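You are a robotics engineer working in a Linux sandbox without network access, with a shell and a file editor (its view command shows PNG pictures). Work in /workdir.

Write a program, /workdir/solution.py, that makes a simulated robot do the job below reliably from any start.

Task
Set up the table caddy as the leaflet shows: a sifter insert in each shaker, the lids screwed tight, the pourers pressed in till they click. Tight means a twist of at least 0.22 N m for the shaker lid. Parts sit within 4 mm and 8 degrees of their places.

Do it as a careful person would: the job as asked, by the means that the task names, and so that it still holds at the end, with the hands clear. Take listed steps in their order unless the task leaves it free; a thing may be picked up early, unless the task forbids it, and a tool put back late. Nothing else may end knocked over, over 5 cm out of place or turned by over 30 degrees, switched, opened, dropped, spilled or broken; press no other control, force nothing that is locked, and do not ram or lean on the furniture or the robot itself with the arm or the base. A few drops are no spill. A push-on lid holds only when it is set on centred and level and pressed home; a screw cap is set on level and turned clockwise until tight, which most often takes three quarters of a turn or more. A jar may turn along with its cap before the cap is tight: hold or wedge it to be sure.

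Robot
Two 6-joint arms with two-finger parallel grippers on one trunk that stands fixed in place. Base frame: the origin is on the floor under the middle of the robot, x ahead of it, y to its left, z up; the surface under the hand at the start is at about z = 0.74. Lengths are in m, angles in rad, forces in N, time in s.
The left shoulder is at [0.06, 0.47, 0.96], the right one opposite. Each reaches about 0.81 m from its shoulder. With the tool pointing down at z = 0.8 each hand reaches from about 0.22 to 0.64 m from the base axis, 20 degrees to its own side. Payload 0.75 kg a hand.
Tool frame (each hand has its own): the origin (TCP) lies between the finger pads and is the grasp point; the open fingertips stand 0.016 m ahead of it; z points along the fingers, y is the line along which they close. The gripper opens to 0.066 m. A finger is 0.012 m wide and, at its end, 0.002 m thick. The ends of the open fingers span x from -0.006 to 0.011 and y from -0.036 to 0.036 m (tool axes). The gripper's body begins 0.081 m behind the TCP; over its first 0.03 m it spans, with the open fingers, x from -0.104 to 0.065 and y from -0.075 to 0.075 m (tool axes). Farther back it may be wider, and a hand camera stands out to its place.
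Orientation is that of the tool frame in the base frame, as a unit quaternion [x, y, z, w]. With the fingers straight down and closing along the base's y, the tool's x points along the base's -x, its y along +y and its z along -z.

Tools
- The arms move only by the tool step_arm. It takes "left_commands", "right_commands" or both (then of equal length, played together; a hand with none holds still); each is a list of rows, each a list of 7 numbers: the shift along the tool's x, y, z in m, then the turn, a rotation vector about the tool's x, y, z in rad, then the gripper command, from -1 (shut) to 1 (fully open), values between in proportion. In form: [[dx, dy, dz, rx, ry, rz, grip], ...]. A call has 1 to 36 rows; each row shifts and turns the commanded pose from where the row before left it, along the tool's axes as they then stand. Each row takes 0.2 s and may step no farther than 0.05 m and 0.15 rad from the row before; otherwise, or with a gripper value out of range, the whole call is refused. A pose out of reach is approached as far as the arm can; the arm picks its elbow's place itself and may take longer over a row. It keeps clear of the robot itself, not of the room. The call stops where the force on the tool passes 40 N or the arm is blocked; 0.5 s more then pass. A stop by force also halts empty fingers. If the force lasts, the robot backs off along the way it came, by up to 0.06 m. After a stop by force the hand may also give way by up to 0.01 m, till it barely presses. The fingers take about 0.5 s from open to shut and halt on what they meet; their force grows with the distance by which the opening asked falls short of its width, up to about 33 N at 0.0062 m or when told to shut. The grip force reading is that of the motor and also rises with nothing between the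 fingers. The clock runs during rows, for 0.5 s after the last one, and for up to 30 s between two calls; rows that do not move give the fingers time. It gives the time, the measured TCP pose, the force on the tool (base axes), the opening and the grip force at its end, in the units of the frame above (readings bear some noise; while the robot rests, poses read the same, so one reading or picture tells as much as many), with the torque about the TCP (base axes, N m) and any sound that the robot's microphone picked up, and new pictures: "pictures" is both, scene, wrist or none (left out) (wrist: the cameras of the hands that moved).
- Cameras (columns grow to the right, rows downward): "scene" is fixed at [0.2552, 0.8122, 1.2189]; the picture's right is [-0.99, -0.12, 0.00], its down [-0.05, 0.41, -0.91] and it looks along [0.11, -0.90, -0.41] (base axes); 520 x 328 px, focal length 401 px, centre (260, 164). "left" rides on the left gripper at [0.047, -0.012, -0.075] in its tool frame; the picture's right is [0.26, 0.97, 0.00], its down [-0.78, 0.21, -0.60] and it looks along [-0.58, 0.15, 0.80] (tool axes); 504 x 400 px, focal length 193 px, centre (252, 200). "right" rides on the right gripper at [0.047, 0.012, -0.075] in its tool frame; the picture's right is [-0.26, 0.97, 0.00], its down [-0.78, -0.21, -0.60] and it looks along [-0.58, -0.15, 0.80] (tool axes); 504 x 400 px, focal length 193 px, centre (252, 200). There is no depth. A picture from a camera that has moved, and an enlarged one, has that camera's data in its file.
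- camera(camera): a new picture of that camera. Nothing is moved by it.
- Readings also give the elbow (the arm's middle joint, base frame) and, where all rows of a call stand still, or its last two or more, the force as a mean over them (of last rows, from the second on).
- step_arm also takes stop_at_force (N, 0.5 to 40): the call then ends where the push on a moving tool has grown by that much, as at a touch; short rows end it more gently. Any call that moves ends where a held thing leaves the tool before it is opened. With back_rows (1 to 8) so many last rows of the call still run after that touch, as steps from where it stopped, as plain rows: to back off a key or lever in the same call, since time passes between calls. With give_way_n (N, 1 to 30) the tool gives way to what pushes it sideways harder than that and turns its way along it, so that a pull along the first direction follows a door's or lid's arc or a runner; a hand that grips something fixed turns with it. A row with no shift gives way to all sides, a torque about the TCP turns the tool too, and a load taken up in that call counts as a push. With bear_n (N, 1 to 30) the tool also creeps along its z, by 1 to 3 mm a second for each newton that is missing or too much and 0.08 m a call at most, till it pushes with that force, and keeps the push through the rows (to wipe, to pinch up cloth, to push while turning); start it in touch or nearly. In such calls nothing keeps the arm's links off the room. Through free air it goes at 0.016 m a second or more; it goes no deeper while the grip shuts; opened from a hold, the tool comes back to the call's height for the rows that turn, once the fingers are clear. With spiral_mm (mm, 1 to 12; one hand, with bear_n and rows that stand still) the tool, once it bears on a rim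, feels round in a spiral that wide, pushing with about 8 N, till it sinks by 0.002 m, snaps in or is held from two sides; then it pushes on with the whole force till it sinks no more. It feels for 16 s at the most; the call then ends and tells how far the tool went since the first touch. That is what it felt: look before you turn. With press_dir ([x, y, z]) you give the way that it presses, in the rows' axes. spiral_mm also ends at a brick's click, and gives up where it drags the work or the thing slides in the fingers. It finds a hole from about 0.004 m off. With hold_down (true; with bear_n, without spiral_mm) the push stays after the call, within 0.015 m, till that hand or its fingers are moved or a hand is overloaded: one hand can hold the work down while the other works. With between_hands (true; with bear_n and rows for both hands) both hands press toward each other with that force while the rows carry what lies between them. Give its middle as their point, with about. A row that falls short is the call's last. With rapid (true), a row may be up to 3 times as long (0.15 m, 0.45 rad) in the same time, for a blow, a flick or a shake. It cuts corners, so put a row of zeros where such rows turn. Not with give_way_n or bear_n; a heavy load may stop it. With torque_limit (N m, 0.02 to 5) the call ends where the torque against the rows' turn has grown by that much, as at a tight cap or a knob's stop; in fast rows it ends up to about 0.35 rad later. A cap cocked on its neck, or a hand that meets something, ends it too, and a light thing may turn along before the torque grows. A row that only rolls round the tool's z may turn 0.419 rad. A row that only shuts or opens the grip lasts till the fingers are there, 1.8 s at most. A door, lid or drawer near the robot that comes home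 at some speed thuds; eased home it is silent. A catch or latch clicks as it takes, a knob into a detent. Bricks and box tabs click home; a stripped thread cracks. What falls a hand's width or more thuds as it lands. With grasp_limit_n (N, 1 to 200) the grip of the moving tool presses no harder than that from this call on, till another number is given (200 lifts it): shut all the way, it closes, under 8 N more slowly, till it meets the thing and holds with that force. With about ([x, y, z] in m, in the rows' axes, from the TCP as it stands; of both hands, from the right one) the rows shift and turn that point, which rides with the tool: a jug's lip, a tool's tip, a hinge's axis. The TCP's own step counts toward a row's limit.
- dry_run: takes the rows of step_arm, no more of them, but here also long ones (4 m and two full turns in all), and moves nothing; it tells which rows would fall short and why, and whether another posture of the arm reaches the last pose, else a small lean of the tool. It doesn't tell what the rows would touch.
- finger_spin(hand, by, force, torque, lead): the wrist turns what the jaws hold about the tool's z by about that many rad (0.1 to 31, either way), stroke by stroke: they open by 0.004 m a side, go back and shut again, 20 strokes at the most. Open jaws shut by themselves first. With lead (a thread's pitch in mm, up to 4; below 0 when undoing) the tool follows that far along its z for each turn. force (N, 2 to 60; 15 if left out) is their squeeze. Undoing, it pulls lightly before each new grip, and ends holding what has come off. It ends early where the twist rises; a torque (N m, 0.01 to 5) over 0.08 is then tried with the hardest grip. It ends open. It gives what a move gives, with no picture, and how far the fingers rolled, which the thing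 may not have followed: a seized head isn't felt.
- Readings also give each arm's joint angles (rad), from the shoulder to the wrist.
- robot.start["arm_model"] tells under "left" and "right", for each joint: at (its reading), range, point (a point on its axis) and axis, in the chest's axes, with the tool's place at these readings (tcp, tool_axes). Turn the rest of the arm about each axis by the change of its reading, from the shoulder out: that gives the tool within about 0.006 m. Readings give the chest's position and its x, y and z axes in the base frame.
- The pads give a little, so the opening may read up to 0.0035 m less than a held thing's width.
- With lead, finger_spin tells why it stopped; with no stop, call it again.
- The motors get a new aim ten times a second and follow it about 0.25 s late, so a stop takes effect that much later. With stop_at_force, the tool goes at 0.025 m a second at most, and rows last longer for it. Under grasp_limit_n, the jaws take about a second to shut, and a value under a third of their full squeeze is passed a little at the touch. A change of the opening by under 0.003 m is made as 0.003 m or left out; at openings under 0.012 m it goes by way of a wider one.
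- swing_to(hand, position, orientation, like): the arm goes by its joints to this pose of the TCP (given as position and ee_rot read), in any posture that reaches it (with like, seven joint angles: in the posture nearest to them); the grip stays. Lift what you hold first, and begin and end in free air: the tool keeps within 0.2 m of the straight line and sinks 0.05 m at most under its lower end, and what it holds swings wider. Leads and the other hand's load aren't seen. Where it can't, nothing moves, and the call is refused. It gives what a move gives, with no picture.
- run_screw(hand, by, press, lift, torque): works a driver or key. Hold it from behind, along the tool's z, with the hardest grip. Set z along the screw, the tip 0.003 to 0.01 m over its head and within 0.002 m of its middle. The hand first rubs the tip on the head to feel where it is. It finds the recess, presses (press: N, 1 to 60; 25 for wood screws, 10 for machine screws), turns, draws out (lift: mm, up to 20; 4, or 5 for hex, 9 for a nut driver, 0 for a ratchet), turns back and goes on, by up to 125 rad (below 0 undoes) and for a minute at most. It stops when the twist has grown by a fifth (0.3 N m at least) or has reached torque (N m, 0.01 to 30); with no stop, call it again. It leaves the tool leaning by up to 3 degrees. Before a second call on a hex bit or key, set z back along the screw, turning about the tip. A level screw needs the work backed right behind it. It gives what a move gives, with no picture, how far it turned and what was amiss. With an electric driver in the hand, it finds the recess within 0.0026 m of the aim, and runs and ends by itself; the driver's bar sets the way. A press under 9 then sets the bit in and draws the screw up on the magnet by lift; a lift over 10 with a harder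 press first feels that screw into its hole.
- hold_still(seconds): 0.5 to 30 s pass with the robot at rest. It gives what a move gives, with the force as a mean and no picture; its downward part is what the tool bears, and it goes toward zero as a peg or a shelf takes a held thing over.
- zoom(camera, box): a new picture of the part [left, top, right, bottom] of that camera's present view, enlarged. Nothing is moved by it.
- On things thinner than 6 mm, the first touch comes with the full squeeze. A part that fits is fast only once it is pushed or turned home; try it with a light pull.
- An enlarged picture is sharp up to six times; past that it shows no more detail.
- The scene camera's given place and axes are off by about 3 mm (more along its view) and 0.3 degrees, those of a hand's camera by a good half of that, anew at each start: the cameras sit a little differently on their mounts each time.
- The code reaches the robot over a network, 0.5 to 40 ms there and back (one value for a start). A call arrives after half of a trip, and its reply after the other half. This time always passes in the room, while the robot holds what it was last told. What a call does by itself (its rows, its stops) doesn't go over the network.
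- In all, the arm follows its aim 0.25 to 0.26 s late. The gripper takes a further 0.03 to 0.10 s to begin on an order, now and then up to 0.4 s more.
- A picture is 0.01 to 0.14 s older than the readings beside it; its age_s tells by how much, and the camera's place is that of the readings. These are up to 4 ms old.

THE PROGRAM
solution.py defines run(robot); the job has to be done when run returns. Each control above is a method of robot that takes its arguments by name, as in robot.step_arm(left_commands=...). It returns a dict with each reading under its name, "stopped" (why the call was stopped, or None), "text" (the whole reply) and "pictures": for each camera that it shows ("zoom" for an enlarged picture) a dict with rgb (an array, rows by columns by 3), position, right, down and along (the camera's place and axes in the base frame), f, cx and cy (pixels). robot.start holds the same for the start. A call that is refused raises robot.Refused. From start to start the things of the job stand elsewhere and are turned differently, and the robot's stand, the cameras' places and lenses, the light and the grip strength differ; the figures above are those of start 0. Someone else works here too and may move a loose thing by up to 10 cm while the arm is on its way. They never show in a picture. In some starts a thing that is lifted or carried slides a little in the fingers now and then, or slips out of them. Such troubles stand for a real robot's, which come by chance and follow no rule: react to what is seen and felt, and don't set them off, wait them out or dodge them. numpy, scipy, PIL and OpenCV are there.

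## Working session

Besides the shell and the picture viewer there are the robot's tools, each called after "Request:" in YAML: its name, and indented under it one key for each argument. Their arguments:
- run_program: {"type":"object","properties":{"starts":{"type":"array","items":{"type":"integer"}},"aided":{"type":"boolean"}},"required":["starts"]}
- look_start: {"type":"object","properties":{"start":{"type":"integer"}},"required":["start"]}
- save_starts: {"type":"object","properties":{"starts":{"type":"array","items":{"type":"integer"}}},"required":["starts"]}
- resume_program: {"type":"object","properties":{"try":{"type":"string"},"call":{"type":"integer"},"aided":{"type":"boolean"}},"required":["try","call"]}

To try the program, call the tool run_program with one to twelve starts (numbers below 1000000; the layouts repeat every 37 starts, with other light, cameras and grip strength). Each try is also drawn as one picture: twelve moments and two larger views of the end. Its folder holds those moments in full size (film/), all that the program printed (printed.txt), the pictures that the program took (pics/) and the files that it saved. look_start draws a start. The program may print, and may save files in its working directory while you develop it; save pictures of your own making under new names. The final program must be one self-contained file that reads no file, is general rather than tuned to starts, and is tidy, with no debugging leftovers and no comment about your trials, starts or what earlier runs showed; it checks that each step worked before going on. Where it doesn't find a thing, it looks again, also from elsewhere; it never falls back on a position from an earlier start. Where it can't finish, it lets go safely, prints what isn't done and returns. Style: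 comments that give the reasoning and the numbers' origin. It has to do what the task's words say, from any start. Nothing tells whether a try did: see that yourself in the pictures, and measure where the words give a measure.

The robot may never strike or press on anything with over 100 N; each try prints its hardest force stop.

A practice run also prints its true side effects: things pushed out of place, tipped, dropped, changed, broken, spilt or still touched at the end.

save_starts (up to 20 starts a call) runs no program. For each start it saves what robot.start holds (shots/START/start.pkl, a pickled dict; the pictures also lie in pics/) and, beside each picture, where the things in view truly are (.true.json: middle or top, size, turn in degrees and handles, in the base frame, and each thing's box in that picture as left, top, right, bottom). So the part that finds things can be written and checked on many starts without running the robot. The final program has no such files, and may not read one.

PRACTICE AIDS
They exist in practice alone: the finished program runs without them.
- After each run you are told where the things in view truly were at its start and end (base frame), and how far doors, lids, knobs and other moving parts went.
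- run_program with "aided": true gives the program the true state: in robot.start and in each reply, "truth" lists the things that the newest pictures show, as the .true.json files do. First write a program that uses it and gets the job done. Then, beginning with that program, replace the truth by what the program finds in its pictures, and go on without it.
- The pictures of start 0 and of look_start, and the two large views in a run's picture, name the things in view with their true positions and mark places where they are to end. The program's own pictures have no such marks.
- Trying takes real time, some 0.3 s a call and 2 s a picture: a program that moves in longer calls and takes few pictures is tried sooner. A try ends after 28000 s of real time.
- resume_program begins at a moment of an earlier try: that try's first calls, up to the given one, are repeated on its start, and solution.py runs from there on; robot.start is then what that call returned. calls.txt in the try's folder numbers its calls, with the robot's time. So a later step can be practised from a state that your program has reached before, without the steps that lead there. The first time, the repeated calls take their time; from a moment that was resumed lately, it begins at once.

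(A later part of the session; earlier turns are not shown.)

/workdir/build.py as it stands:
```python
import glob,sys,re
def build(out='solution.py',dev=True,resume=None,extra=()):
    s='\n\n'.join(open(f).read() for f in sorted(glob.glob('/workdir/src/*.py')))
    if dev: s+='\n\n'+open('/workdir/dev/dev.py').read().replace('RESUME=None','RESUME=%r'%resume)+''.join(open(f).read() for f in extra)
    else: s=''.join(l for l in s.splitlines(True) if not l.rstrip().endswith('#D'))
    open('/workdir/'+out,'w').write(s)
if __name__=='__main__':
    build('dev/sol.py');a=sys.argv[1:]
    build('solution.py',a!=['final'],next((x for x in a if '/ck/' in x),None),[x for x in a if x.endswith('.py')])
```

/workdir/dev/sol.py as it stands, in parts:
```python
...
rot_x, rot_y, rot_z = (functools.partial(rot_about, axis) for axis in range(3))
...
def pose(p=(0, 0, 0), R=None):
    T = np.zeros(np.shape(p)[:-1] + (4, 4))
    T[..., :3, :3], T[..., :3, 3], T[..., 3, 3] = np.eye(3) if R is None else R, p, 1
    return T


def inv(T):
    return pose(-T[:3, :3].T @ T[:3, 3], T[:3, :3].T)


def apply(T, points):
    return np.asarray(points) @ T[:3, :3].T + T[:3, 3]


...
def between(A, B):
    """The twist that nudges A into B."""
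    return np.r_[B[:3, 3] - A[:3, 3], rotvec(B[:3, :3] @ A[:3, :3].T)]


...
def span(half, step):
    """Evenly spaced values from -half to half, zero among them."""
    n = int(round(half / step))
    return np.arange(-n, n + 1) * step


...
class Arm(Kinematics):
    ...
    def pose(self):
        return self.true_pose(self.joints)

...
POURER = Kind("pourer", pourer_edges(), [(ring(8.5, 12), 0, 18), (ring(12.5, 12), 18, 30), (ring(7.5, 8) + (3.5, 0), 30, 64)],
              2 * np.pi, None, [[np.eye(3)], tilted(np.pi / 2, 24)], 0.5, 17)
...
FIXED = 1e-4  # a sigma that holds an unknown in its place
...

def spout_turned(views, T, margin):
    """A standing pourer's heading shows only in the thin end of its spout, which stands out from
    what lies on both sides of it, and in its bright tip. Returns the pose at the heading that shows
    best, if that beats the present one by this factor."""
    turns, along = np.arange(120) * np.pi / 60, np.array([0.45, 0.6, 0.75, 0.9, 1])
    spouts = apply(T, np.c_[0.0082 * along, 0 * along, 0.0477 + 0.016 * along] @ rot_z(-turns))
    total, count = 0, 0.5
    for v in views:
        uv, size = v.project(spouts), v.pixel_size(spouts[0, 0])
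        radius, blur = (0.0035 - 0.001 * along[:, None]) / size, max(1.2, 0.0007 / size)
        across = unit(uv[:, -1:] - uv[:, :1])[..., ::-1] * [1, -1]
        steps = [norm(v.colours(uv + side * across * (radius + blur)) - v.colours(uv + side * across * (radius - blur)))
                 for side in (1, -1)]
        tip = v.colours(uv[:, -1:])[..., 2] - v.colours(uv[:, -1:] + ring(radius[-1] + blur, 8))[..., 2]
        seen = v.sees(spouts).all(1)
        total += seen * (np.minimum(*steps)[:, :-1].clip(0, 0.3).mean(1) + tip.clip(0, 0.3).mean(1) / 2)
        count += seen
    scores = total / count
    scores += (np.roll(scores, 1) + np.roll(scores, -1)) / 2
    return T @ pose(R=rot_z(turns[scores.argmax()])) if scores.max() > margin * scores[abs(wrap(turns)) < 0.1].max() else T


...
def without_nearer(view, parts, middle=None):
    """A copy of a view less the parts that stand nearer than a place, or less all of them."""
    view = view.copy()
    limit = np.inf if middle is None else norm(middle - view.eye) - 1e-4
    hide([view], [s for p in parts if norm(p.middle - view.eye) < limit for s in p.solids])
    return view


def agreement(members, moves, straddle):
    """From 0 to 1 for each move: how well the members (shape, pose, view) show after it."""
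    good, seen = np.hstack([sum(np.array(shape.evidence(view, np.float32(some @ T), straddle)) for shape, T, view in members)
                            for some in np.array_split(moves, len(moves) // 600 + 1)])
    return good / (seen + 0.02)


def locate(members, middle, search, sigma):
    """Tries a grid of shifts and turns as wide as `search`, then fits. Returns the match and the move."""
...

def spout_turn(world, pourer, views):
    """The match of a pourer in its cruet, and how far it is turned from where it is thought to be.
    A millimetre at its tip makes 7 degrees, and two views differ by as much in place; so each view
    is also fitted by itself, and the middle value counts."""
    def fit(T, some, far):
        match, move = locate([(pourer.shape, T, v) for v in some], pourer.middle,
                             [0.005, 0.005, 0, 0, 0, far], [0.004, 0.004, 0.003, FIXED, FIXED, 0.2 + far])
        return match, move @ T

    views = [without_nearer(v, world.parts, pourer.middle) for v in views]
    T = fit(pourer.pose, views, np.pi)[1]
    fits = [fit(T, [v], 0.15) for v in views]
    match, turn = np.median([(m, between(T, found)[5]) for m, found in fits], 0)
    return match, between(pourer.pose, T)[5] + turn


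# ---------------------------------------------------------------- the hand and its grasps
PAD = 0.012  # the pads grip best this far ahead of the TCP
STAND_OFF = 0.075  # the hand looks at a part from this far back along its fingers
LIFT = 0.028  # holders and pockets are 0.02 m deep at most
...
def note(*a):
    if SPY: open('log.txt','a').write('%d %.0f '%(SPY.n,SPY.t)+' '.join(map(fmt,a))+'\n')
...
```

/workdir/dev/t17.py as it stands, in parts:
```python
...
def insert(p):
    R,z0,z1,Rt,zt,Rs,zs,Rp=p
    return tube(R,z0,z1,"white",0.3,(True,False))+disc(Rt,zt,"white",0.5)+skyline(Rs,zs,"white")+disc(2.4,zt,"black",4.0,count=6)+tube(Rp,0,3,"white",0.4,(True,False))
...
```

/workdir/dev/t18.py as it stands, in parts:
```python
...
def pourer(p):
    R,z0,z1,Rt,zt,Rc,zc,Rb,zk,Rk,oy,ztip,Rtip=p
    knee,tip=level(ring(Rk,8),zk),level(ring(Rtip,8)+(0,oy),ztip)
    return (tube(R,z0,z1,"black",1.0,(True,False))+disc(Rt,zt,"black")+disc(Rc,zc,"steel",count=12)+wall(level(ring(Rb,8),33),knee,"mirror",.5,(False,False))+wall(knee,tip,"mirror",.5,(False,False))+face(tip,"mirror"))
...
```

```bash
cd /workdir && cat src/70_job.py
```

```text
# ---------------------------------------------------------------- the job
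# Where each hand looks from: x, y counted outward, z, then its yaw, lean and the lean's heading.
# All of them are 0.1 m or more above the tallest part, and show each spot from several sides.
SURVEY = [(0.46, 0.30, 1.03, -1.4, 0, 0), (0.44, 0.12, 0.99, -0.7, 0.2, 0.8), (0.33, 0.16, 1.05, 0, 0, 0),
          (0.27, 0.28, 1.0, 0, 0.5, 0), (0.33, 0.45, 1.0, -1.0, 0.5, -1.0), (0.45, 0.46, 1.0, -1.7, 0.4, -1.7),
          (0.55, 0.46, 1.0, -0.9, 0.5, -0.9), (0.52, 0.48, 1.02, 0, 0.3, 0), (0.56, 0.29, 1.0, 0, 0.45, 0),
          (0.48, 0.13, 1.0, 0, 0.4, 0), (0.52, 0.22, 1.0, 0.9, 0.45, 0.9), (0.36, 0.12, 1.0, 1.0, 0.5, 1.0),
          (0.33, 0.05, 0.98, 0.4, 0.4, 0.3), (0.42, 0.10, 0.99, 1.3, 0.25, 1.5), (0.47, 0.08, 0.98, 2.5, 0.45, 0.5),
          (0.63, 0.31, 1.0, 2.8, 0.3, 0.2)]
PARKING = (0.25, 0.48, 1.08)
# N m. Brisk strokes end at SNUG; a slow push then has to reach the 0.22 asked for, with a margin.
SNUG, TIGHT = 0.2, 0.26
THREAD_PITCH, THREAD_LENGTH = 0.003, 0.006  # a lid takes two turns
TAPS = np.array([0, 1, -1, 2, -2, 0.5, -0.5, 3, -3]) * 0.0012  # the slot is 1.5 mm wider than the card
# Where a part is tried that does not go in. A picture is least sure along its line of sight, x here.
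RETRIES = np.array([(0, 0, 0), (1, 0, 0), (-1, 0, 0), (0, 1, 0), (0, -1, 0)]) * 0.003
POURER_PLAY = 0.004  # a loose pourer stands this far above its place


class Mishap(Exception):
    """Something was not as planned. What has been learnt is in the world, to plan anew from."""


class Job:
    def __init__(self, robot):
        self.arms = [Arm(robot, name) for name in ("left", "right")]
        self.world, self.surveys, self.looked_again = None, 0, False
        self.lost = self.trouble = None  # a part to search for, and what last went wrong

    # -------- moving through free air

    def move(self, arm, goal):
        arm.fix_aim()
        way = [(goal, 1.0)]
        if self.world:
            body = hand_points(max(arm.opening, arm.gap))
            if arm.load:
                body = np.vstack([body, apply(inv(arm.hold), arm.load.kind.body)])
            way = route(arm, self.world.heights(arm.load), arm.goal, goal, body)
        note("way", len(way), [s for _, s in way])  #D
        for T, speed in way:
            arm.travel(T, speed)

    def park(self, arm):
        T = side_pose(arm, *PARKING)
        if norm(between(arm.goal, T)) > 0.05:
            self.move(arm, T)

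    def go(self, arm, goal):
        self.park(next(other for other in self.arms if other is not arm))
        self.move(arm, goal)

    # -------- finding things

    def wide_look(self, arm, T):
        """The whole picture, and its upper quarters enlarged: the fingers fill the lower ones."""
        arm.opening = FULL_GAP
        self.go(arm, T)
        arm.rest()
        return [arm.look(), arm.look((0, 0, 0.5, 0.5)), arm.look((0.5, 0, 1, 0.5))]

    def survey(self):
        """The board lies to the right of the robot's middle, so the outer poses are shifted that way.
        Each new survey turns the hands a little, to see what the last one could not."""
        turn, views = (0, -0.35, 0.35)[self.surveys % 3], []
        self.surveys += 1
        for arm, (x, y, z, yaw, *lean) in itertools.product(self.arms, SURVEY):
            T = side_pose(arm, x, y + 0.03 * arm.side * (y > 0.2), z, yaw + turn, *lean)
            if not turn or np.isfinite(strain(arm, T)):
                views += self.wide_look(arm, T)
        return views

    def look_round(self, target, radius, **wishes):
        """Three close views of a place."""
        views = []
        for arm, T in viewpoints(self.arms, self.world.heights(), target, 3, 0.17 + 0.5 * radius, **wishes):
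            arm.opening = FULL_GAP
            self.go(arm, T)
            arm.rest()
            views.append(arm.look_at(target, radius))
        if not views:
            raise Mishap("no hand gets to see the place")
        return views

    def get_to_know(self):
        for arm in self.arms:
            arm.errors = np.zeros_like(arm.errors)
        views = self.survey()
        found = calibrate(views[::3], self.arms)
        if found is None:
            raise Mishap("the caddy is not to be seen")
        for view in views:
            view.T = view.true_pose()
        world = World(found[1], found[0])
        world.tray, world.leaflet = find_tray(views[::3], world), find_leaflet(views[::3], world)
        if world.tray is None:
            raise Mishap("the tray is not to be seen")
        self.world = world
        self.complete(views)

    def look_closer(self, sightings):
        """Looks at places from three sides, while their parts are lacking. Returns the views."""
        views = []
        for match, kind, middle in sightings:
            if kind in self.world.lacking:
                note("faint", kind.name, match, middle)  #D
                closer = self.look_round(middle, 0.08)
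                find_parts(closer, self.world, middle, 0.035)
                views += closer
        return views

    def complete(self, views):
        """Finds the parts that are lacking in a survey."""
        world = self.world
        known, world.doubts = list(world.parts), []
        views = views + self.look_closer(find_parts(views, world)[:6])
        find_parts(views, world, share=0.8)  # the likeliest place will do now; the hand looks before it grips
        world.holders += [(p.kind, p.pose) for p in world.of(*HOLDERS)
                          if p not in known and p.pose[2, 2] > 0.99 and past_edge(world.tray, TRAY_SIZE, p.middle) < 0]
        note("found", len(world.parts), [k.name for k in world.lacking])  #D

    def search(self, part):
        """For a part that does not show where it was. It may be there after all; else it is
        first sought nearby, as it may have fallen, or have been moved by 0.1 m."""
        world, kind = self.world, part.kind
        world.parts.remove(part)
        known, middle = list(world.parts), np.r_[part.middle[:2], BOARD_Z + 0.02]
        world.doubts = [level(ring(0.14) + middle[:2], BOARD_Z + kind.height)]
        views = [view for arm, T in viewpoints(self.arms, world.heights(), middle + UP * kind.height, 4)
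                 for view in self.wide_look(arm, T)]
        world.doubts = []
        match, T = locate_part(world, part, nearest_views(views, part.middle)) if views else (0.0, None)
        note("still", kind.name, match)  #D
        if match > 0.9 * kind.sure and not part.trusted:
            part.pose, part.trusted = T, True
            world.parts.append(part)
            return
        # Some places show in one view only, so that even a good match may lie at the wrong depth.
        self.look_closer([f for f in find_parts(views, world, middle, 0.16, np.inf) if f[1] is kind][:3])
        if kind in world.lacking:
            self.complete(self.survey())
        for found in world.of(kind):
            if found not in known:
                note("REFOUND", found.kind.name, found.middle, found.middle - part.middle, found.pose[2, 2])  #D
                if norm(found.middle - part.middle) < 0.01:
                    found.trusted, found.failed = True, part.failed

    # -------- close looks

    def close_look(self, arm, part):
        arm.rest()
        return [arm.look_at(part.middle, part.kind.radius + 0.012)]

    def close_looks(self, arm, part):
        """The card stands edge-on to the hand that grips it, so it is also seen from either side."""
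        here, views = arm.goal, []
        if part.kind is CARD:
            poses = here @ pose([[0, 0.08, 0], [0, -0.08, 0]])
            for T in poses[np.isfinite(effort(arm, self.world.heights(), poses, arm.opening))]:
                self.move(arm, T)
                views += self.close_look(arm, part)
            self.move(arm, here)
        return views + self.close_look(arm, part)

    def confirm(self, part, views, far=0.0075):
        """Measures a part anew from close by."""
        match, T = locate_part(self.world, part, views, 0.0025 if part.seat else far)
        note("confirm", part.kind.name, match, between(part.pose, T) * DEG)  #D
        if match > 0.6 * part.kind.sure:
            self.world.holders = [(kind, T if H is part.pose else H) for kind, H in self.world.holders]
            part.pose = T
        elif not part.trusted:
            self.lost = part
            raise Mishap(f"the {part.kind.name} has moved")

    def check_hold(self, arm):
        """Measures how the part lies in the fingers. Returns whether it has slid or pivoted."""
        part, before = arm.load, arm.hold
        arm.rest()
        if arm.gap < NO_GAP:
            raise Mishap(f"the {part.kind.name} has slipped out")
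        view = arm.look_at(apply(arm.load_pose, part.kind.middle), part.kind.radius + 0.012)
        match, hold = locate_held(arm, view)
        note("held", match, between(inv(arm.hold), inv(hold)) * DEG, arm.gap)  #D
        if match > 0.7 * part.kind.sure:
            arm.hold = hold
        part.pose = arm.load_pose
        change = between(before, arm.hold)
        return norm(change[:3]) > 0.005 or norm(change[3:]) > 0.12

    def sight(self, arm, T):
        """Measures the caddy anew. Returns a pose that rides on it, as it lies for this arm."""
        world, local = self.world, inv(self.world.caddy) @ T
        arm.rest()
        views = [arm.look()]
        match, caddy = locate_caddy(world, views, T[:3, 3])
        note("caddy", match, between(T, caddy @ local) * DEG)  #D
        if match < 0.4:
            match, caddy = max((match + 0.1, caddy), find_caddy(world, views, T[:3, 3]), key=lambda f: f[0])
            note("caddy wide", match, between(T, caddy @ local) * DEG)  #D
        if match < 0.35:
            return T
        world.move_caddy(caddy)
        if norm((caddy @ local - T)[:3, 3]) > 0.02:
            raise Mishap("the caddy has moved")
        return caddy @ local

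    def inspect(self, arm, part, doubtful=False):
        """Checks that a part sits in its place, to the task's 4 mm and 8 degrees. One picture may be
        off by as much, so a doubt is settled from three more sides. Returns its pose if it sits badly."""
        seen = copy.copy(part)
        seen.pose = self.sight(arm, part.pose)
        match, error = seating_error(self.world, seen, self.close_looks(arm, part))
        note("SEATED", part.kind.name, part.seat.name, match, error * DEG)  #D
        if doubtful or match < 0.8 * part.kind.sure or norm(error[:3]) > 0.005 or norm(error[3:]) > 0.12:
            match, error = seating_error(self.world, part, self.look_round(part.middle, part.kind.radius + 0.02))
            note("AGAIN", match, error * DEG)  #D
            if match < 0.5 * part.kind.sure:
                self.lost = part
                raise Mishap(f"the {part.kind.name} is not in its place")
            if norm(error[:3]) > 0.004 or norm(error[3:]) > 0.14:
                return nudged(pose(part.middle), error) @ pose(-part.middle) @ part.pose
        return None

    # -------- taking and putting

    def reach(self, arm, T, width):
        """The last stretch to a grasp, slowly; then the fingers shut. Returns the miss, in tool axes."""
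        arm.engaged, arm.width = True, width
        arm.line(backed(T, 0.012), step=0.008)
        arm.trim()
        for _ in range(2):
            arm.line(T, step=0.005)
            miss = between(np.eye(4), inv(T) @ arm.pose)
            note("at", miss * DEG)  #D
            if norm(miss[:3]) < 0.0045:
                break
            arm.trim()
            arm.line(backed(T, 0.012), step=0.008)
        else:
            raise Mishap("the hand does not get to its grasp")
        arm.grip(0)
        arm.rest()
        note("grip", arm.gap, width, between(T, arm.pose) * DEG)  #D
        return miss

    def lift(self, arm):
        arm.line(shifted(arm.goal, UP * LIFT), step=0.007)
        arm.engaged = False

    def let_go(self, arm):
        """The hand first stops pushing, so that it does not spring against the part as it opens."""
        arm.load = None
        arm.line(arm.pose)
        arm.grip(max(opening_for(arm.width), arm.opening))
        self.draw_back(arm)

    def draw_back(self, arm):
        T, arm.engaged = arm.goal, False
        arm.line(backed(T, 0.015), step=0.008)
        arm.line(backed(T, STAND_OFF), step=0.02)

    def aim_at(self, leg, views, far):
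        """The tool's pose for a grasp, by close looks at the part."""
        part = leg.part
        self.confirm(part, views, far)
        T, heights = part.pose @ leg.taking, self.world.heights(part, *(part.seat.under if part.seat else []))
        room = effort(leg.arm, heights, T[None], leg.arm.opening, (0, 0.02, 0.045))
        if not np.isfinite(room) or norm(between(leg.arm.goal, T)[3:]) > 0.4:
            part.failed.append(T)
            raise Mishap(f"the {part.kind.name} needs another grasp")
        return T

    def fetch(self, leg):
        arm, part = leg.arm, leg.part
        arm.opening = leg.opening
        self.go(arm, backed(part.pose @ leg.taking, STAND_OFF))
        views = self.close_looks(arm, part)
        arm.line(backed(self.aim_at(leg, views, 0.0075), 0.03), step=0.015)
        arm.engaged, arm.width = True, leg.width
        arm.trim()
        T = self.aim_at(leg, views + self.close_look(arm, part), 0.0025)
        part.failed.append(T)  # until it is known to have worked
        miss = self.reach(arm, T, leg.width)
        if not grips(part.kind, leg.width, arm.gap):
            if arm.gap < NO_GAP or len(part.failed) > 1:
                self.lost = part
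            raise Mishap(f"the fingers missed the {part.kind.name}")
        # The pads centre the part and square it; the rest of the hand's miss stays in the hold.
        arm.load, arm.hold, arm.taken_at = part, leg.hold @ nudged(np.eye(4), miss * [1, 0, 1, 0, 1, 0]), T
        part.seat, part.done, part.turned, part.failed, part.trusted = None, False, 0.0, [], False
        self.lift(arm)

    def set_down(self, arm, goal, anyhow=False):
        part = arm.load
        sunk = part.kind in HOLDERS or (self.world.on_caddy(goal) and goal[2, 3] < CADDY_Z - 0.01)
        self.go(arm, shifted(goal, UP * (0.025 + 0.02 * sunk)) @ arm.hold)
        arm.trim()
        if not anyhow and self.check_hold(arm) and not self.has_room(arm, [goal]):
            raise Mishap(f"the {part.kind.name} has slid in the fingers")
        if self.world.on_caddy(goal):
            goal = self.sight(arm, goal)
        arm.engaged = True
        arm.line(shifted(goal, UP * (0.008 + 0.018 * sunk)) @ arm.hold, step=0.008)
        arm.trim()
        try:
            arm.line(shifted(goal, -UP * 0.002) @ arm.hold, step=0.004)
        except Stopped:
            pass  # it has landed early
        note("down", between(goal, arm.load_pose) * DEG)  #D
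        part.pose = shifted(goal, (arm.load_pose - goal)[:3, 3] * [1, 1, 0])
        if 0.75 < goal[2, 2] < 0.9 and not anyhow:  # it rocks back about its lowest point
            low = min(apply(part.pose, part.kind.hull), key=lambda p: p[2])
            part.pose = pose(low, rot(unit(np.cross(goal[:3, 2], UP)) * np.arccos(goal[2, 2]))) @ pose(-low) @ part.pose
        self.let_go(arm)
        self.confirm(part, self.close_looks(arm, part))

    def has_room(self, arm, poses, *without):
        heights = self.world.heights(arm.load, *without)
        return np.isfinite(effort(arm, heights, np.array(poses) @ arm.hold, opening_for(arm.width))).all()

    def set_aside(self, arm):
        """Frees a hand: with the part upright, or else tilted as it is held, or else back where it was."""
        part = arm.load
        heights = self.world.heights(part)
        held = arm.load_pose[:3, :3]
        for stance in (None, [R @ held for R in turned(2 * np.pi, 12)]):
            poses = put_downs(self.world, heights, part.kind, stance)
            if stance is None:
                count = round(2 * np.pi / part.kind.period) if part.kind.period else 12
                poses = np.vstack([poses @ pose(R=R) for R in turned(2 * np.pi, count)])
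            cost = effort(arm, heights, poses @ arm.hold, opening_for(arm.width), (0, 0.03, STAND_OFF))
            if np.isfinite(cost).any():
                return self.set_down(arm, poses[(cost + 5 * norm(poses[:, :3, 3] - part.middle)).argmin()])
        self.set_down(arm, arm.taken_at @ inv(arm.hold), True)

    def ease_in(self, arm, seat, mouth):
        """Returns the mouth as it was felt if the part has gone in, else None."""
        inside, dip, past, upright = EASING[seat.kind][2:]
        way, deep = np.sign(inside), seat.depth - POURER_PLAY * (seat.kind is POURER)

        def at(share, slide, rise, aside=0.0):
            return shifted(tipped(seat, arm, share, slide, rise, mouth), mouth[:3, 1] * aside) @ arm.hold

        def offset():
            return (arm.load_pose - mouth)[:3, 3]

        def dips(*poses):
            arm.line(*poses, step=0.004)
            note(" dip", between(arm.goal, arm.pose) * DEG, offset() @ mouth[:3, 1] * 1e3)  #D
            return arm.pose[2, 3] - arm.goal[2, 3] < 0.003

        arm.engaged = True
        arm.line(at(1, -inside, 0.006), step=0.006)
        arm.trim()
        if seat.kind is CARD:  # its slot is too narrow to be sure of, so the corner taps for it
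            miss = 0.0
            for aside in TAPS:
                free, felt = dips(at(1, -inside, -dip / 2, aside - miss)), offset() @ mouth[:3, 1]
                if free and dips(at(1, -inside, -dip, aside - miss)):
                    break
                arm.line(at(1, -inside, 0.005, aside - miss), step=0.006)
                miss += (felt - aside) / 2
            else:
                return None
            mouth = shifted(mouth, mouth[:3, 1] * (offset() @ mouth[:3, 1]))
        else:
            dips(at(1, -inside, -dip))
        arm.line(at(1, way * past, -dip), step=0.002)
        arm.line(at(0, way * past * 0.6, -upright), step=0.003)
        note(" up", offset() * 1e3)  #D
        # The wall has shown where the mouth is; the part goes down with a little play from it.
        mouth = shifted(mouth, offset() * [1, 1, 0] - low_side(seat, arm) * way * past * 0.35)
        for depth in sorted({min(deep, 0.011), deep}):  # a part that is caught is not forced
            T = shifted(mouth, -UP * depth)
            arm.line(T @ arm.hold, step=0.004)
            note(" in", offset() * 1e3, arm.reply[arm.name + "_ft_force"])  #D
            if -offset()[2] < depth - 0.0035 and seat.kind is not CARD:  # a turn to and fro frees it
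                arm.line(*(T @ pose(R=rot_z(a)) @ arm.hold for a in (0.06, -0.06, 0)), step=0.004)
                note(" wiggle", offset() * 1e3)  #D
            if -offset()[2] < depth * 0.75 - 0.003:
                return None
        return mouth

    def click_home(self, arm, T):
        """A pourer snaps in at about 14 N. Returns whether it has."""
        for force in (4, 10, 16, 22, 28):
            clicked = arm.clicks
            try:
                arm.press(T, force)
            except Stopped:
                break
            note(" press", force, between(T, arm.pose) * DEG, arm.reply.get("heard"))  #D
            if clicked:
                break
        return arm.clicks > 0

    def put_in(self, arm, seat, goal):
        part, turn = arm.load, inv(seat.pose) @ goal
        for attempt, retry in enumerate(RETRIES):
            hover = tipped(seat, arm, rise=0.022, mouth=seat.mouth @ turn) @ arm.hold
            if attempt:
                self.lift(arm)
                arm.line(hover, step=0.008)
            else:
                self.go(arm, hover)
            arm.trim()
            if self.check_hold(arm) and not self.has_room(arm, [seat.pose @ turn, tipped(seat, arm) @ turn], *seat.under):
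                raise Mishap(f"the {part.kind.name} has slid in the fingers")
            arm.clicks = 0
            mouth = self.sight(arm, seat.mouth @ turn)
            ahead = heading((mouth - arm.pose @ arm.mount)[:2, 3])
            mouth = self.ease_in(arm, seat, shifted(mouth, rot_z(ahead) @ retry * (part.kind is not CARD)))
            if mouth is not None:
                break
        else:
            seat.failed.append(seat.pose @ turn @ arm.hold)
            raise Mishap(f"the {part.kind.name} does not go in")
        # A pourer that only waits here is still turned wrongly, and stays loose.
        part.done = part.kind is not POURER or bool(
            turn[0, 0] > 0.99 and self.click_home(arm, shifted(mouth, -UP * seat.depth) @ arm.hold))
        part.pose, part.seat = shifted(seat.pose @ turn, UP * POURER_PLAY * (not part.done)), seat
        self.let_go(arm)
        astray = None if part.kind is POURER else self.inspect(arm, part)
        if astray is not None:
            part.pose, part.done = astray, False
            raise Mishap(f"the {part.kind.name} sits badly")

    def tighten(self, lid):
        """Stroke by stroke; the square pocket keeps the shaker from turning along."""
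        arm, holds = twist_plan(self.world, self.arms, lid)
        if arm is None:
            raise Mishap("no hand can turn the lid")
        stroke, push = np.arange(1, 2 * len(holds) - 1) * np.pi / 24, np.arange(1, 13) * np.pi / 96
        note("twist", arm.name, stroke[-1], holds[0, 2, 2])  #D

        def sunk(more):
            return min(THREAD_PITCH * (lid.turned + more) / (2 * np.pi), THREAD_LENGTH)

        def at(angle, more=0.0):
            return pose(top[:3, 3] - UP * sunk(more), rot_z(-angle) @ top[:3, :3]) @ holds[0]

        arm.opening = LID_OPENING
        self.go(arm, backed(lid.pose @ holds[0], STAND_OFF))
        top = shifted(self.sight(arm, lid.pose), UP * sunk(0))
        arm.engaged, arm.width = True, GRASPS[LID].width[0]
        arm.line(backed(at(0), 0.02), step=0.015)
        arm.trim()
        arm.line(at(0), step=0.006)
        snug, snugs = False, 0
        while True:
            arm.trim()
            arm.grip(0)
            if not grips(LID, arm.width, arm.gap):
                raise Mishap("the fingers missed the lid")
            held = arm.pose
            stopped = arm.twist([at(a, a) for a in (push if snug else stroke)], TIGHT if snug else SNUG)
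            angle = wrap(heading(at(0)[:, 1]) - heading(arm.pose[:, 1]) - 1) + 1
            drift = norm(((arm.pose - held) @ inv(holds[0]))[:2, 3])
            lid.pose = shifted(lid.pose, UP * (sunk(0) - sunk(angle)))
            lid.turned += angle
            note(" stroke", angle, lid.turned, snug, stopped, arm.gap, drift * 1e3, between(at(angle), arm.pose) * DEG, arm.reply[arm.name + "_torque"][2])  #D
            if drift > 0.012:
                raise Mishap("the lid drags the hand aside")
            arm.grip(LID_OPENING)
            # Weak fingers may slip before the slow push is felt; brisk strokes overshoot, and so do as well.
            snugs += stopped
            if (snug and stopped) or snugs > 3 or lid.turned > 7 * np.pi:
                break
            snug = stopped
            arm.line(*[at(a) for a in np.linspace(angle, 0, int(abs(angle) / 0.125) + 2)])
        self.draw_back(arm)
        note("TIGHT", lid.turned, snugs)  #D
        lid.pose, lid.finished = shifted(lid.pose, UP * (sunk(0) - THREAD_LENGTH)), True
        doubtful = not 3 * np.pi < lid.turned < 6 * np.pi
        astray = self.inspect(arm, lid, doubtful)
        if doubtful and astray is not None:
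            lid.pose, lid.done, lid.finished = astray, False, False
            raise Mishap("the lid has not taken the thread")

    def point(self, pourer):
        """A pourer rolls by some degrees on its way in, and can still be turned once it has clicked.
        Its spout is measured best from the front or from above."""
        world, place = self.world, pourer.seat.pose
        match, turn = spout_turn(world, pourer, self.look_round(pourer.middle, 0.045, front=pourer.pose[:3, 0]))
        if match < 0.6 * POURER.sure and not pourer.trusted:
            self.lost = pourer
            raise Mishap("the pourer is not in its place")
        pourer.pose = pourer.pose @ pose(R=rot_z(turn))
        miss = wrap(heading(place[:, 0]) - heading(pourer.pose[:, 0]))
        angle = np.clip(miss, -0.6, 0.6)
        arm, run = spout_plan(world, self.arms, pourer, angle)
        note("POINT", pourer.seat.name, match, np.degrees(miss), arm and arm.name)  #D
        # Of the task's 8 degrees, 3 are aimed for; 6 do where it is hard to turn.
        pourer.finished = abs(miss) < (0.105 if arm is None or pourer.strokes > 1 else 0.052)
        if pourer.finished:
            return
        if arm is None:
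            raise Mishap("no hand can turn the pourer")
        pourer.strokes += 1
        arm.opening = opening_for(GRASPS[POURER].width[0])
        self.go(arm, backed(run[0], STAND_OFF))
        run = self.sight(arm, run[0]) @ inv(run[0]) @ run
        self.reach(arm, run[0], GRASPS[POURER].width[0])
        if not grips(POURER, arm.width, arm.gap):
            raise Mishap("the fingers missed the pourer")
        arm.line(*run[1:], step=0.004)
        pourer.pose = pourer.pose @ pose(R=rot_z(angle))
        self.let_go(arm)

    def slide_caddy(self):
        plan = slide_plan(self.world, self.arms)
        if plan is None:
            return
        shift, arm, T, width = plan
        note("SLIDE", arm.name, shift, T[:3, 3])  #D
        arm.opening = opening_for(width)
        self.go(arm, backed(T, STAND_OFF))
        T = self.sight(arm, T)
        self.reach(arm, T, width)
        if not grips(None, width, arm.gap):
            raise Mishap("the fingers missed the caddy's wall")
        hold = inv(self.world.caddy) @ arm.pose
        goal = arm.pose[:3, 3] + shift
        for _ in range(3):  # the soft arm lags behind its aim
            miss = (goal - arm.pose[:3, 3]) * [1, 1, 0]
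            if norm(miss) > 0.003:
                arm.line(shifted(arm.goal, miss), step=0.004)
                self.world.move_caddy(arm.pose @ inv(hold))
                note(" slid", (goal - arm.pose[:3, 3]) * 1e3, arm.reply[arm.name + "_ft_force"])  #D
        self.let_go(arm)
        self.sight(arm, self.world.caddy)

    # -------- the whole

    def recover(self):
        """Frees the hands, and finds what has been lost."""
        for arm in self.arms:
            if arm.load:
                arm.grip(0)
                arm.load.pose = arm.load_pose
                if arm.gap < NO_GAP:
                    self.lost, arm.load = arm.load, None
            if arm.engaged:
                arm.engaged = False
                if arm.load:
                    self.lift(arm)
                else:
                    self.let_go(arm)
            if arm.load:
                self.set_aside(arm)
        if self.lost:
            part, self.lost = self.lost, None
            self.search(part)

    def advance(self, seats):
        """One move towards finishing these seats. Returns whether there was one."""
        world = self.world
        loose = [s.occupant for s in seats if s.filled and not s.finished]
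        if loose:
            (self.tighten if loose[0].kind is LID else self.point)(loose[0])
            return True
        empty = [s for s in seats if not s.filled and (s.below is None or s.below.filled)]
        leg = Planner(world, self.arms).next_leg([(p, s) for s in empty for p in world.of(s.kind) if not p.done])
        if leg is None:
            if empty and not self.looked_again:  # a part may be lacking, or things may stand otherwise than known
                views, self.looked_again = self.survey(), True
                world.parts = [p for p in world.parts if world.on_caddy(p.pose) or p.kind not in [s.kind for s in empty]]
                self.complete(views)
                return True
            return False
        note("LEG", leg.part.kind.name, leg.arm.name, leg.cost, leg.width, apply(leg.hold, UP * PAD)[2], np.arctan2(-leg.hold[2, 0], -leg.hold[2, 2]), leg.part.middle, leg.seat and leg.seat.name, leg.goal[:3, 3])  #D
        self.fetch(leg)
        if leg.seat:
            self.put_in(leg.arm, leg.seat, leg.goal)
        else:
            self.set_down(leg.arm, leg.goal)
        return True

    def persist(self, times, action, *args):
        """Repeats an action while it has more to do or goes wrong, so many times at most."""
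        for _ in range(times):
            try:
                self.recover()
                checkpoint(self)  #D
                if not action(*args):
                    return
            except (Mishap, Stopped) as trouble:
                note("TROUBLE", str(trouble))  #D
                self.trouble = str(trouble)

    def work(self):
        if self.world is None:
            self.persist(3, self.get_to_know)
        for seats in self.world.steps if self.world else []:
            self.looked_again = False
            if seats[0].kind in (SHAKERS[0], POT) and not all(s.filled for s in seats):
                self.persist(2, self.slide_caddy)
            self.persist(6 * len(seats) + 8, self.advance, seats)
        for arm in self.arms:
            self.persist(3, self.park, arm)
        if self.world is None:
            print(f"Nothing is done: {self.trouble}.")
            return
        left = [s.name if s.below is None else f"{s.kind.name} of the {s.name}"
                for seats in self.world.steps for s in seats if not s.finished]
        print("Not done: " + ", ".join(left) + "." if left else "The caddy is set up.")


def run(robot):
    Job(robot).work()
```

```bash
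cd /workdir && cat dev/t67.py dev/t68.py
```

```text
from hd import *
def recs(s):
    run=f'045_start{s}';job=ck(run,9999);A={a.name:a for a in job.arms};R=pickle.load(open(f'/workdir/runs/{run}/rec.pkl','rb'));F=files(run)
    for r in R:
        c=max(k for k in F if k<=r['c']);r['v']=vw(run,c,A[r['arm']],r['gap']);r['run']=run
    return R
def shape_of(r):
    if r['gap']>.03: return POURER.seated
    y=(inv(r['T'])@r['tool'])[:3,1];return POURER.seated.squeezed(y,min(r['gap']/.0242,.97))
def fit1(r,tilt=FIXED):
    T=r['T'];sh=shape_of(r);mid=apply(T,POURER.middle)
    m,move=locate([(sh,T,r['v'])],mid,[.005,.005,0,0,0,.3],[.004,.004,.003,tilt,tilt,.3]);T=move@T
    T=fit_edges([(sh,T,r['v'])],apply(T,POURER.middle),[.003,.003,.002,tilt,tilt,.2])@T
    return m,T
if __name__=='__main__':
  L=[]
  for s in sys.argv[1:]:
    for r in recs(s):
        m,T=fit1(r);d=np.degrees(between(r['T'],T)[5]);az=np.degrees(wrap(heading(T[:3,3]-r['v'].eye)-heading(T[:,0])))
        im=crop(r['v'],apply(T,UP*.044),.028,150,shape_of(r),T)[...,::-1].copy();cv2.putText(im,'%s %.0f az%.0f'%(r['tag'][:4],d,az),(2,12),0,.42,(0,160,0),1);L.append(im)
  tile(L,10,1)
from t67 import *
import time
for s in (147,148,149,150,152,153,154,156):
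    R=recs(s);W=ck(R[0]['run'],9999).world
    for i,r in enumerate(R):
        if r['tag']!='seated': continue
        p=min(W.of(POURER),key=lambda p:norm(p.pose[:3,3]-r['T'][:3,3]));V=[x['v'] for x in R[i+1:i+4]];out=[];t=time.time()
        for a in (0,1.5,3.1):
            p.pose=r['T']@pose(R=rot_z(a));m,turn=spout_turn(W,p,V);out.append(np.degrees(wrap(turn+a)))
        print(s,round(m,2),np.round(out,1),round(time.time()-t,1))
```

```bash
cd /workdir && export OMP_NUM_THREADS=1 OPENBLAS_NUM_THREADS=1 && cat dev/ed.py && cat > /tmp/e.py <<'EOF'
import sys; sys.path.insert(0,'/workdir/dev')
from ed import *
s=open('/workdir/src/61_watching.py').read()
i=s.index('def spout_turn')
s=s[:i]+'''def spout_turn(world, pourer, views):
    """The match of a pourer in its cruet, and how far it is turned from where it is thought to be.
    A millimetre at its tip makes 7 degrees, and two views differ by as much in place; so the collar
    is placed in each view by itself. They vote on the spout's side, and their middle value counts."""
    def fit(T, view, far):
        match, move = locate([(pourer.shape, T, view)], apply(T, POURER.middle),
                             [0.005, 0.005, 0, 0, 0, far], [0.004, 0.004, 0.003, FIXED, FIXED, 0.3 if far else FIXED])
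        return match, move @ T

    views = [without_nearer(v, world.parts, pourer.middle) for v in views]
    poses, turns = [fit(pourer.pose, v, 0)[1] for v in views], span(np.pi, 0.05)
    spins = pose(R=rot_z(turns))
    votes = np.mean([agreement([(pourer.shape, T, v)], T @ spins @ inv(T), 0.002) for T, v in zip(poses, views)], 0)
    k = (votes - 0.02 * np.minimum(abs(turns), 1)).argmax()
    note("votes", np.degrees(turns[k]), votes[k], votes[abs(turns) < 0.2].max(), votes[abs(turns - turns[k]) > 0.6].max())  #D
    fits = [fit(T @ spins[k], v, 0.15) for T, v in zip(poses, views)]
    match, turn = np.median([(m, between(pourer.pose @ spins[k], T)[5]) for m, T in fits], 0)
    return match, turns[k] + turn
'''
open('/workdir/src/61_watching.py','w').write(s)
EOF
python3 /tmp/e.py && python3 build.py && cd dev && grep -n "def note" -A8 sol.py | head -30; python3 t68.py
```

```text
def sub(f,a,b):
    f='/workdir/src/'+f;s=open(f).read();assert s.count(a)==1,(f,a,s.count(a));open(f,'w').write(s.replace(a,b))
def cut(f,a,b,new):
    "replace from a up to (not including) b; b=None: to the end"
    f='/workdir/src/'+f;s=open(f).read();assert s.count(a)==1,(f,a,s.count(a));i=s.index(a);j=len(s) if b is None else s.index(b,i+1);open(f,'w').write(s[:i]+new+s[j:])
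2755:def note(*a):
2756-    if SPY: open('log.txt','a').write('%d %.0f '%(SPY.n,SPY.t)+' '.join(map(fmt,a))+'\n')
2757-SPY=None
2758-class Pk(pickle.Pickler):
2759-    def persistent_id(s,o): return o.name if isinstance(o,Kind) else 'robot' if isinstance(o,Spy) else ('cls',o.__name__) if isinstance(o,type) and o.__name__ in('Job','Arm','World','Part','Seat') else None
2760-class Up(pickle.Unpickler):
2761-    def persistent_load(s,i): return SPY if i=='robot' else globals()[i[1]] if isinstance(i,tuple) else next(k for k in WANTED if k.name==i)
2762-def checkpoint(job):
2763-    if SPY:Traceback (most recent call last):
  File "/workdir/dev/t68.py", line 9, in <module>
    p.pose=r['T']@pose(R=rot_z(a));m,turn=spout_turn(W,p,V);out.append(np.degrees(wrap(turn+a)))
                                          ~~~~~~~~~~^^^^^^^
  File "/workdir/dev/sol.py", line 1631, in spout_turn
    spins = pose(R=rot_z(turns))
  File "/workdir/dev/sol.py", line 40, in pose
    T[..., :3, :3], T[..., :3, 3], T[..., 3, 3] = np.eye(3) if R is None else R, p, 1
    ~^^^^^^^^^^^^^
ValueError: could not broadcast input array from shape (127,3,3) into shape (3,3)
```

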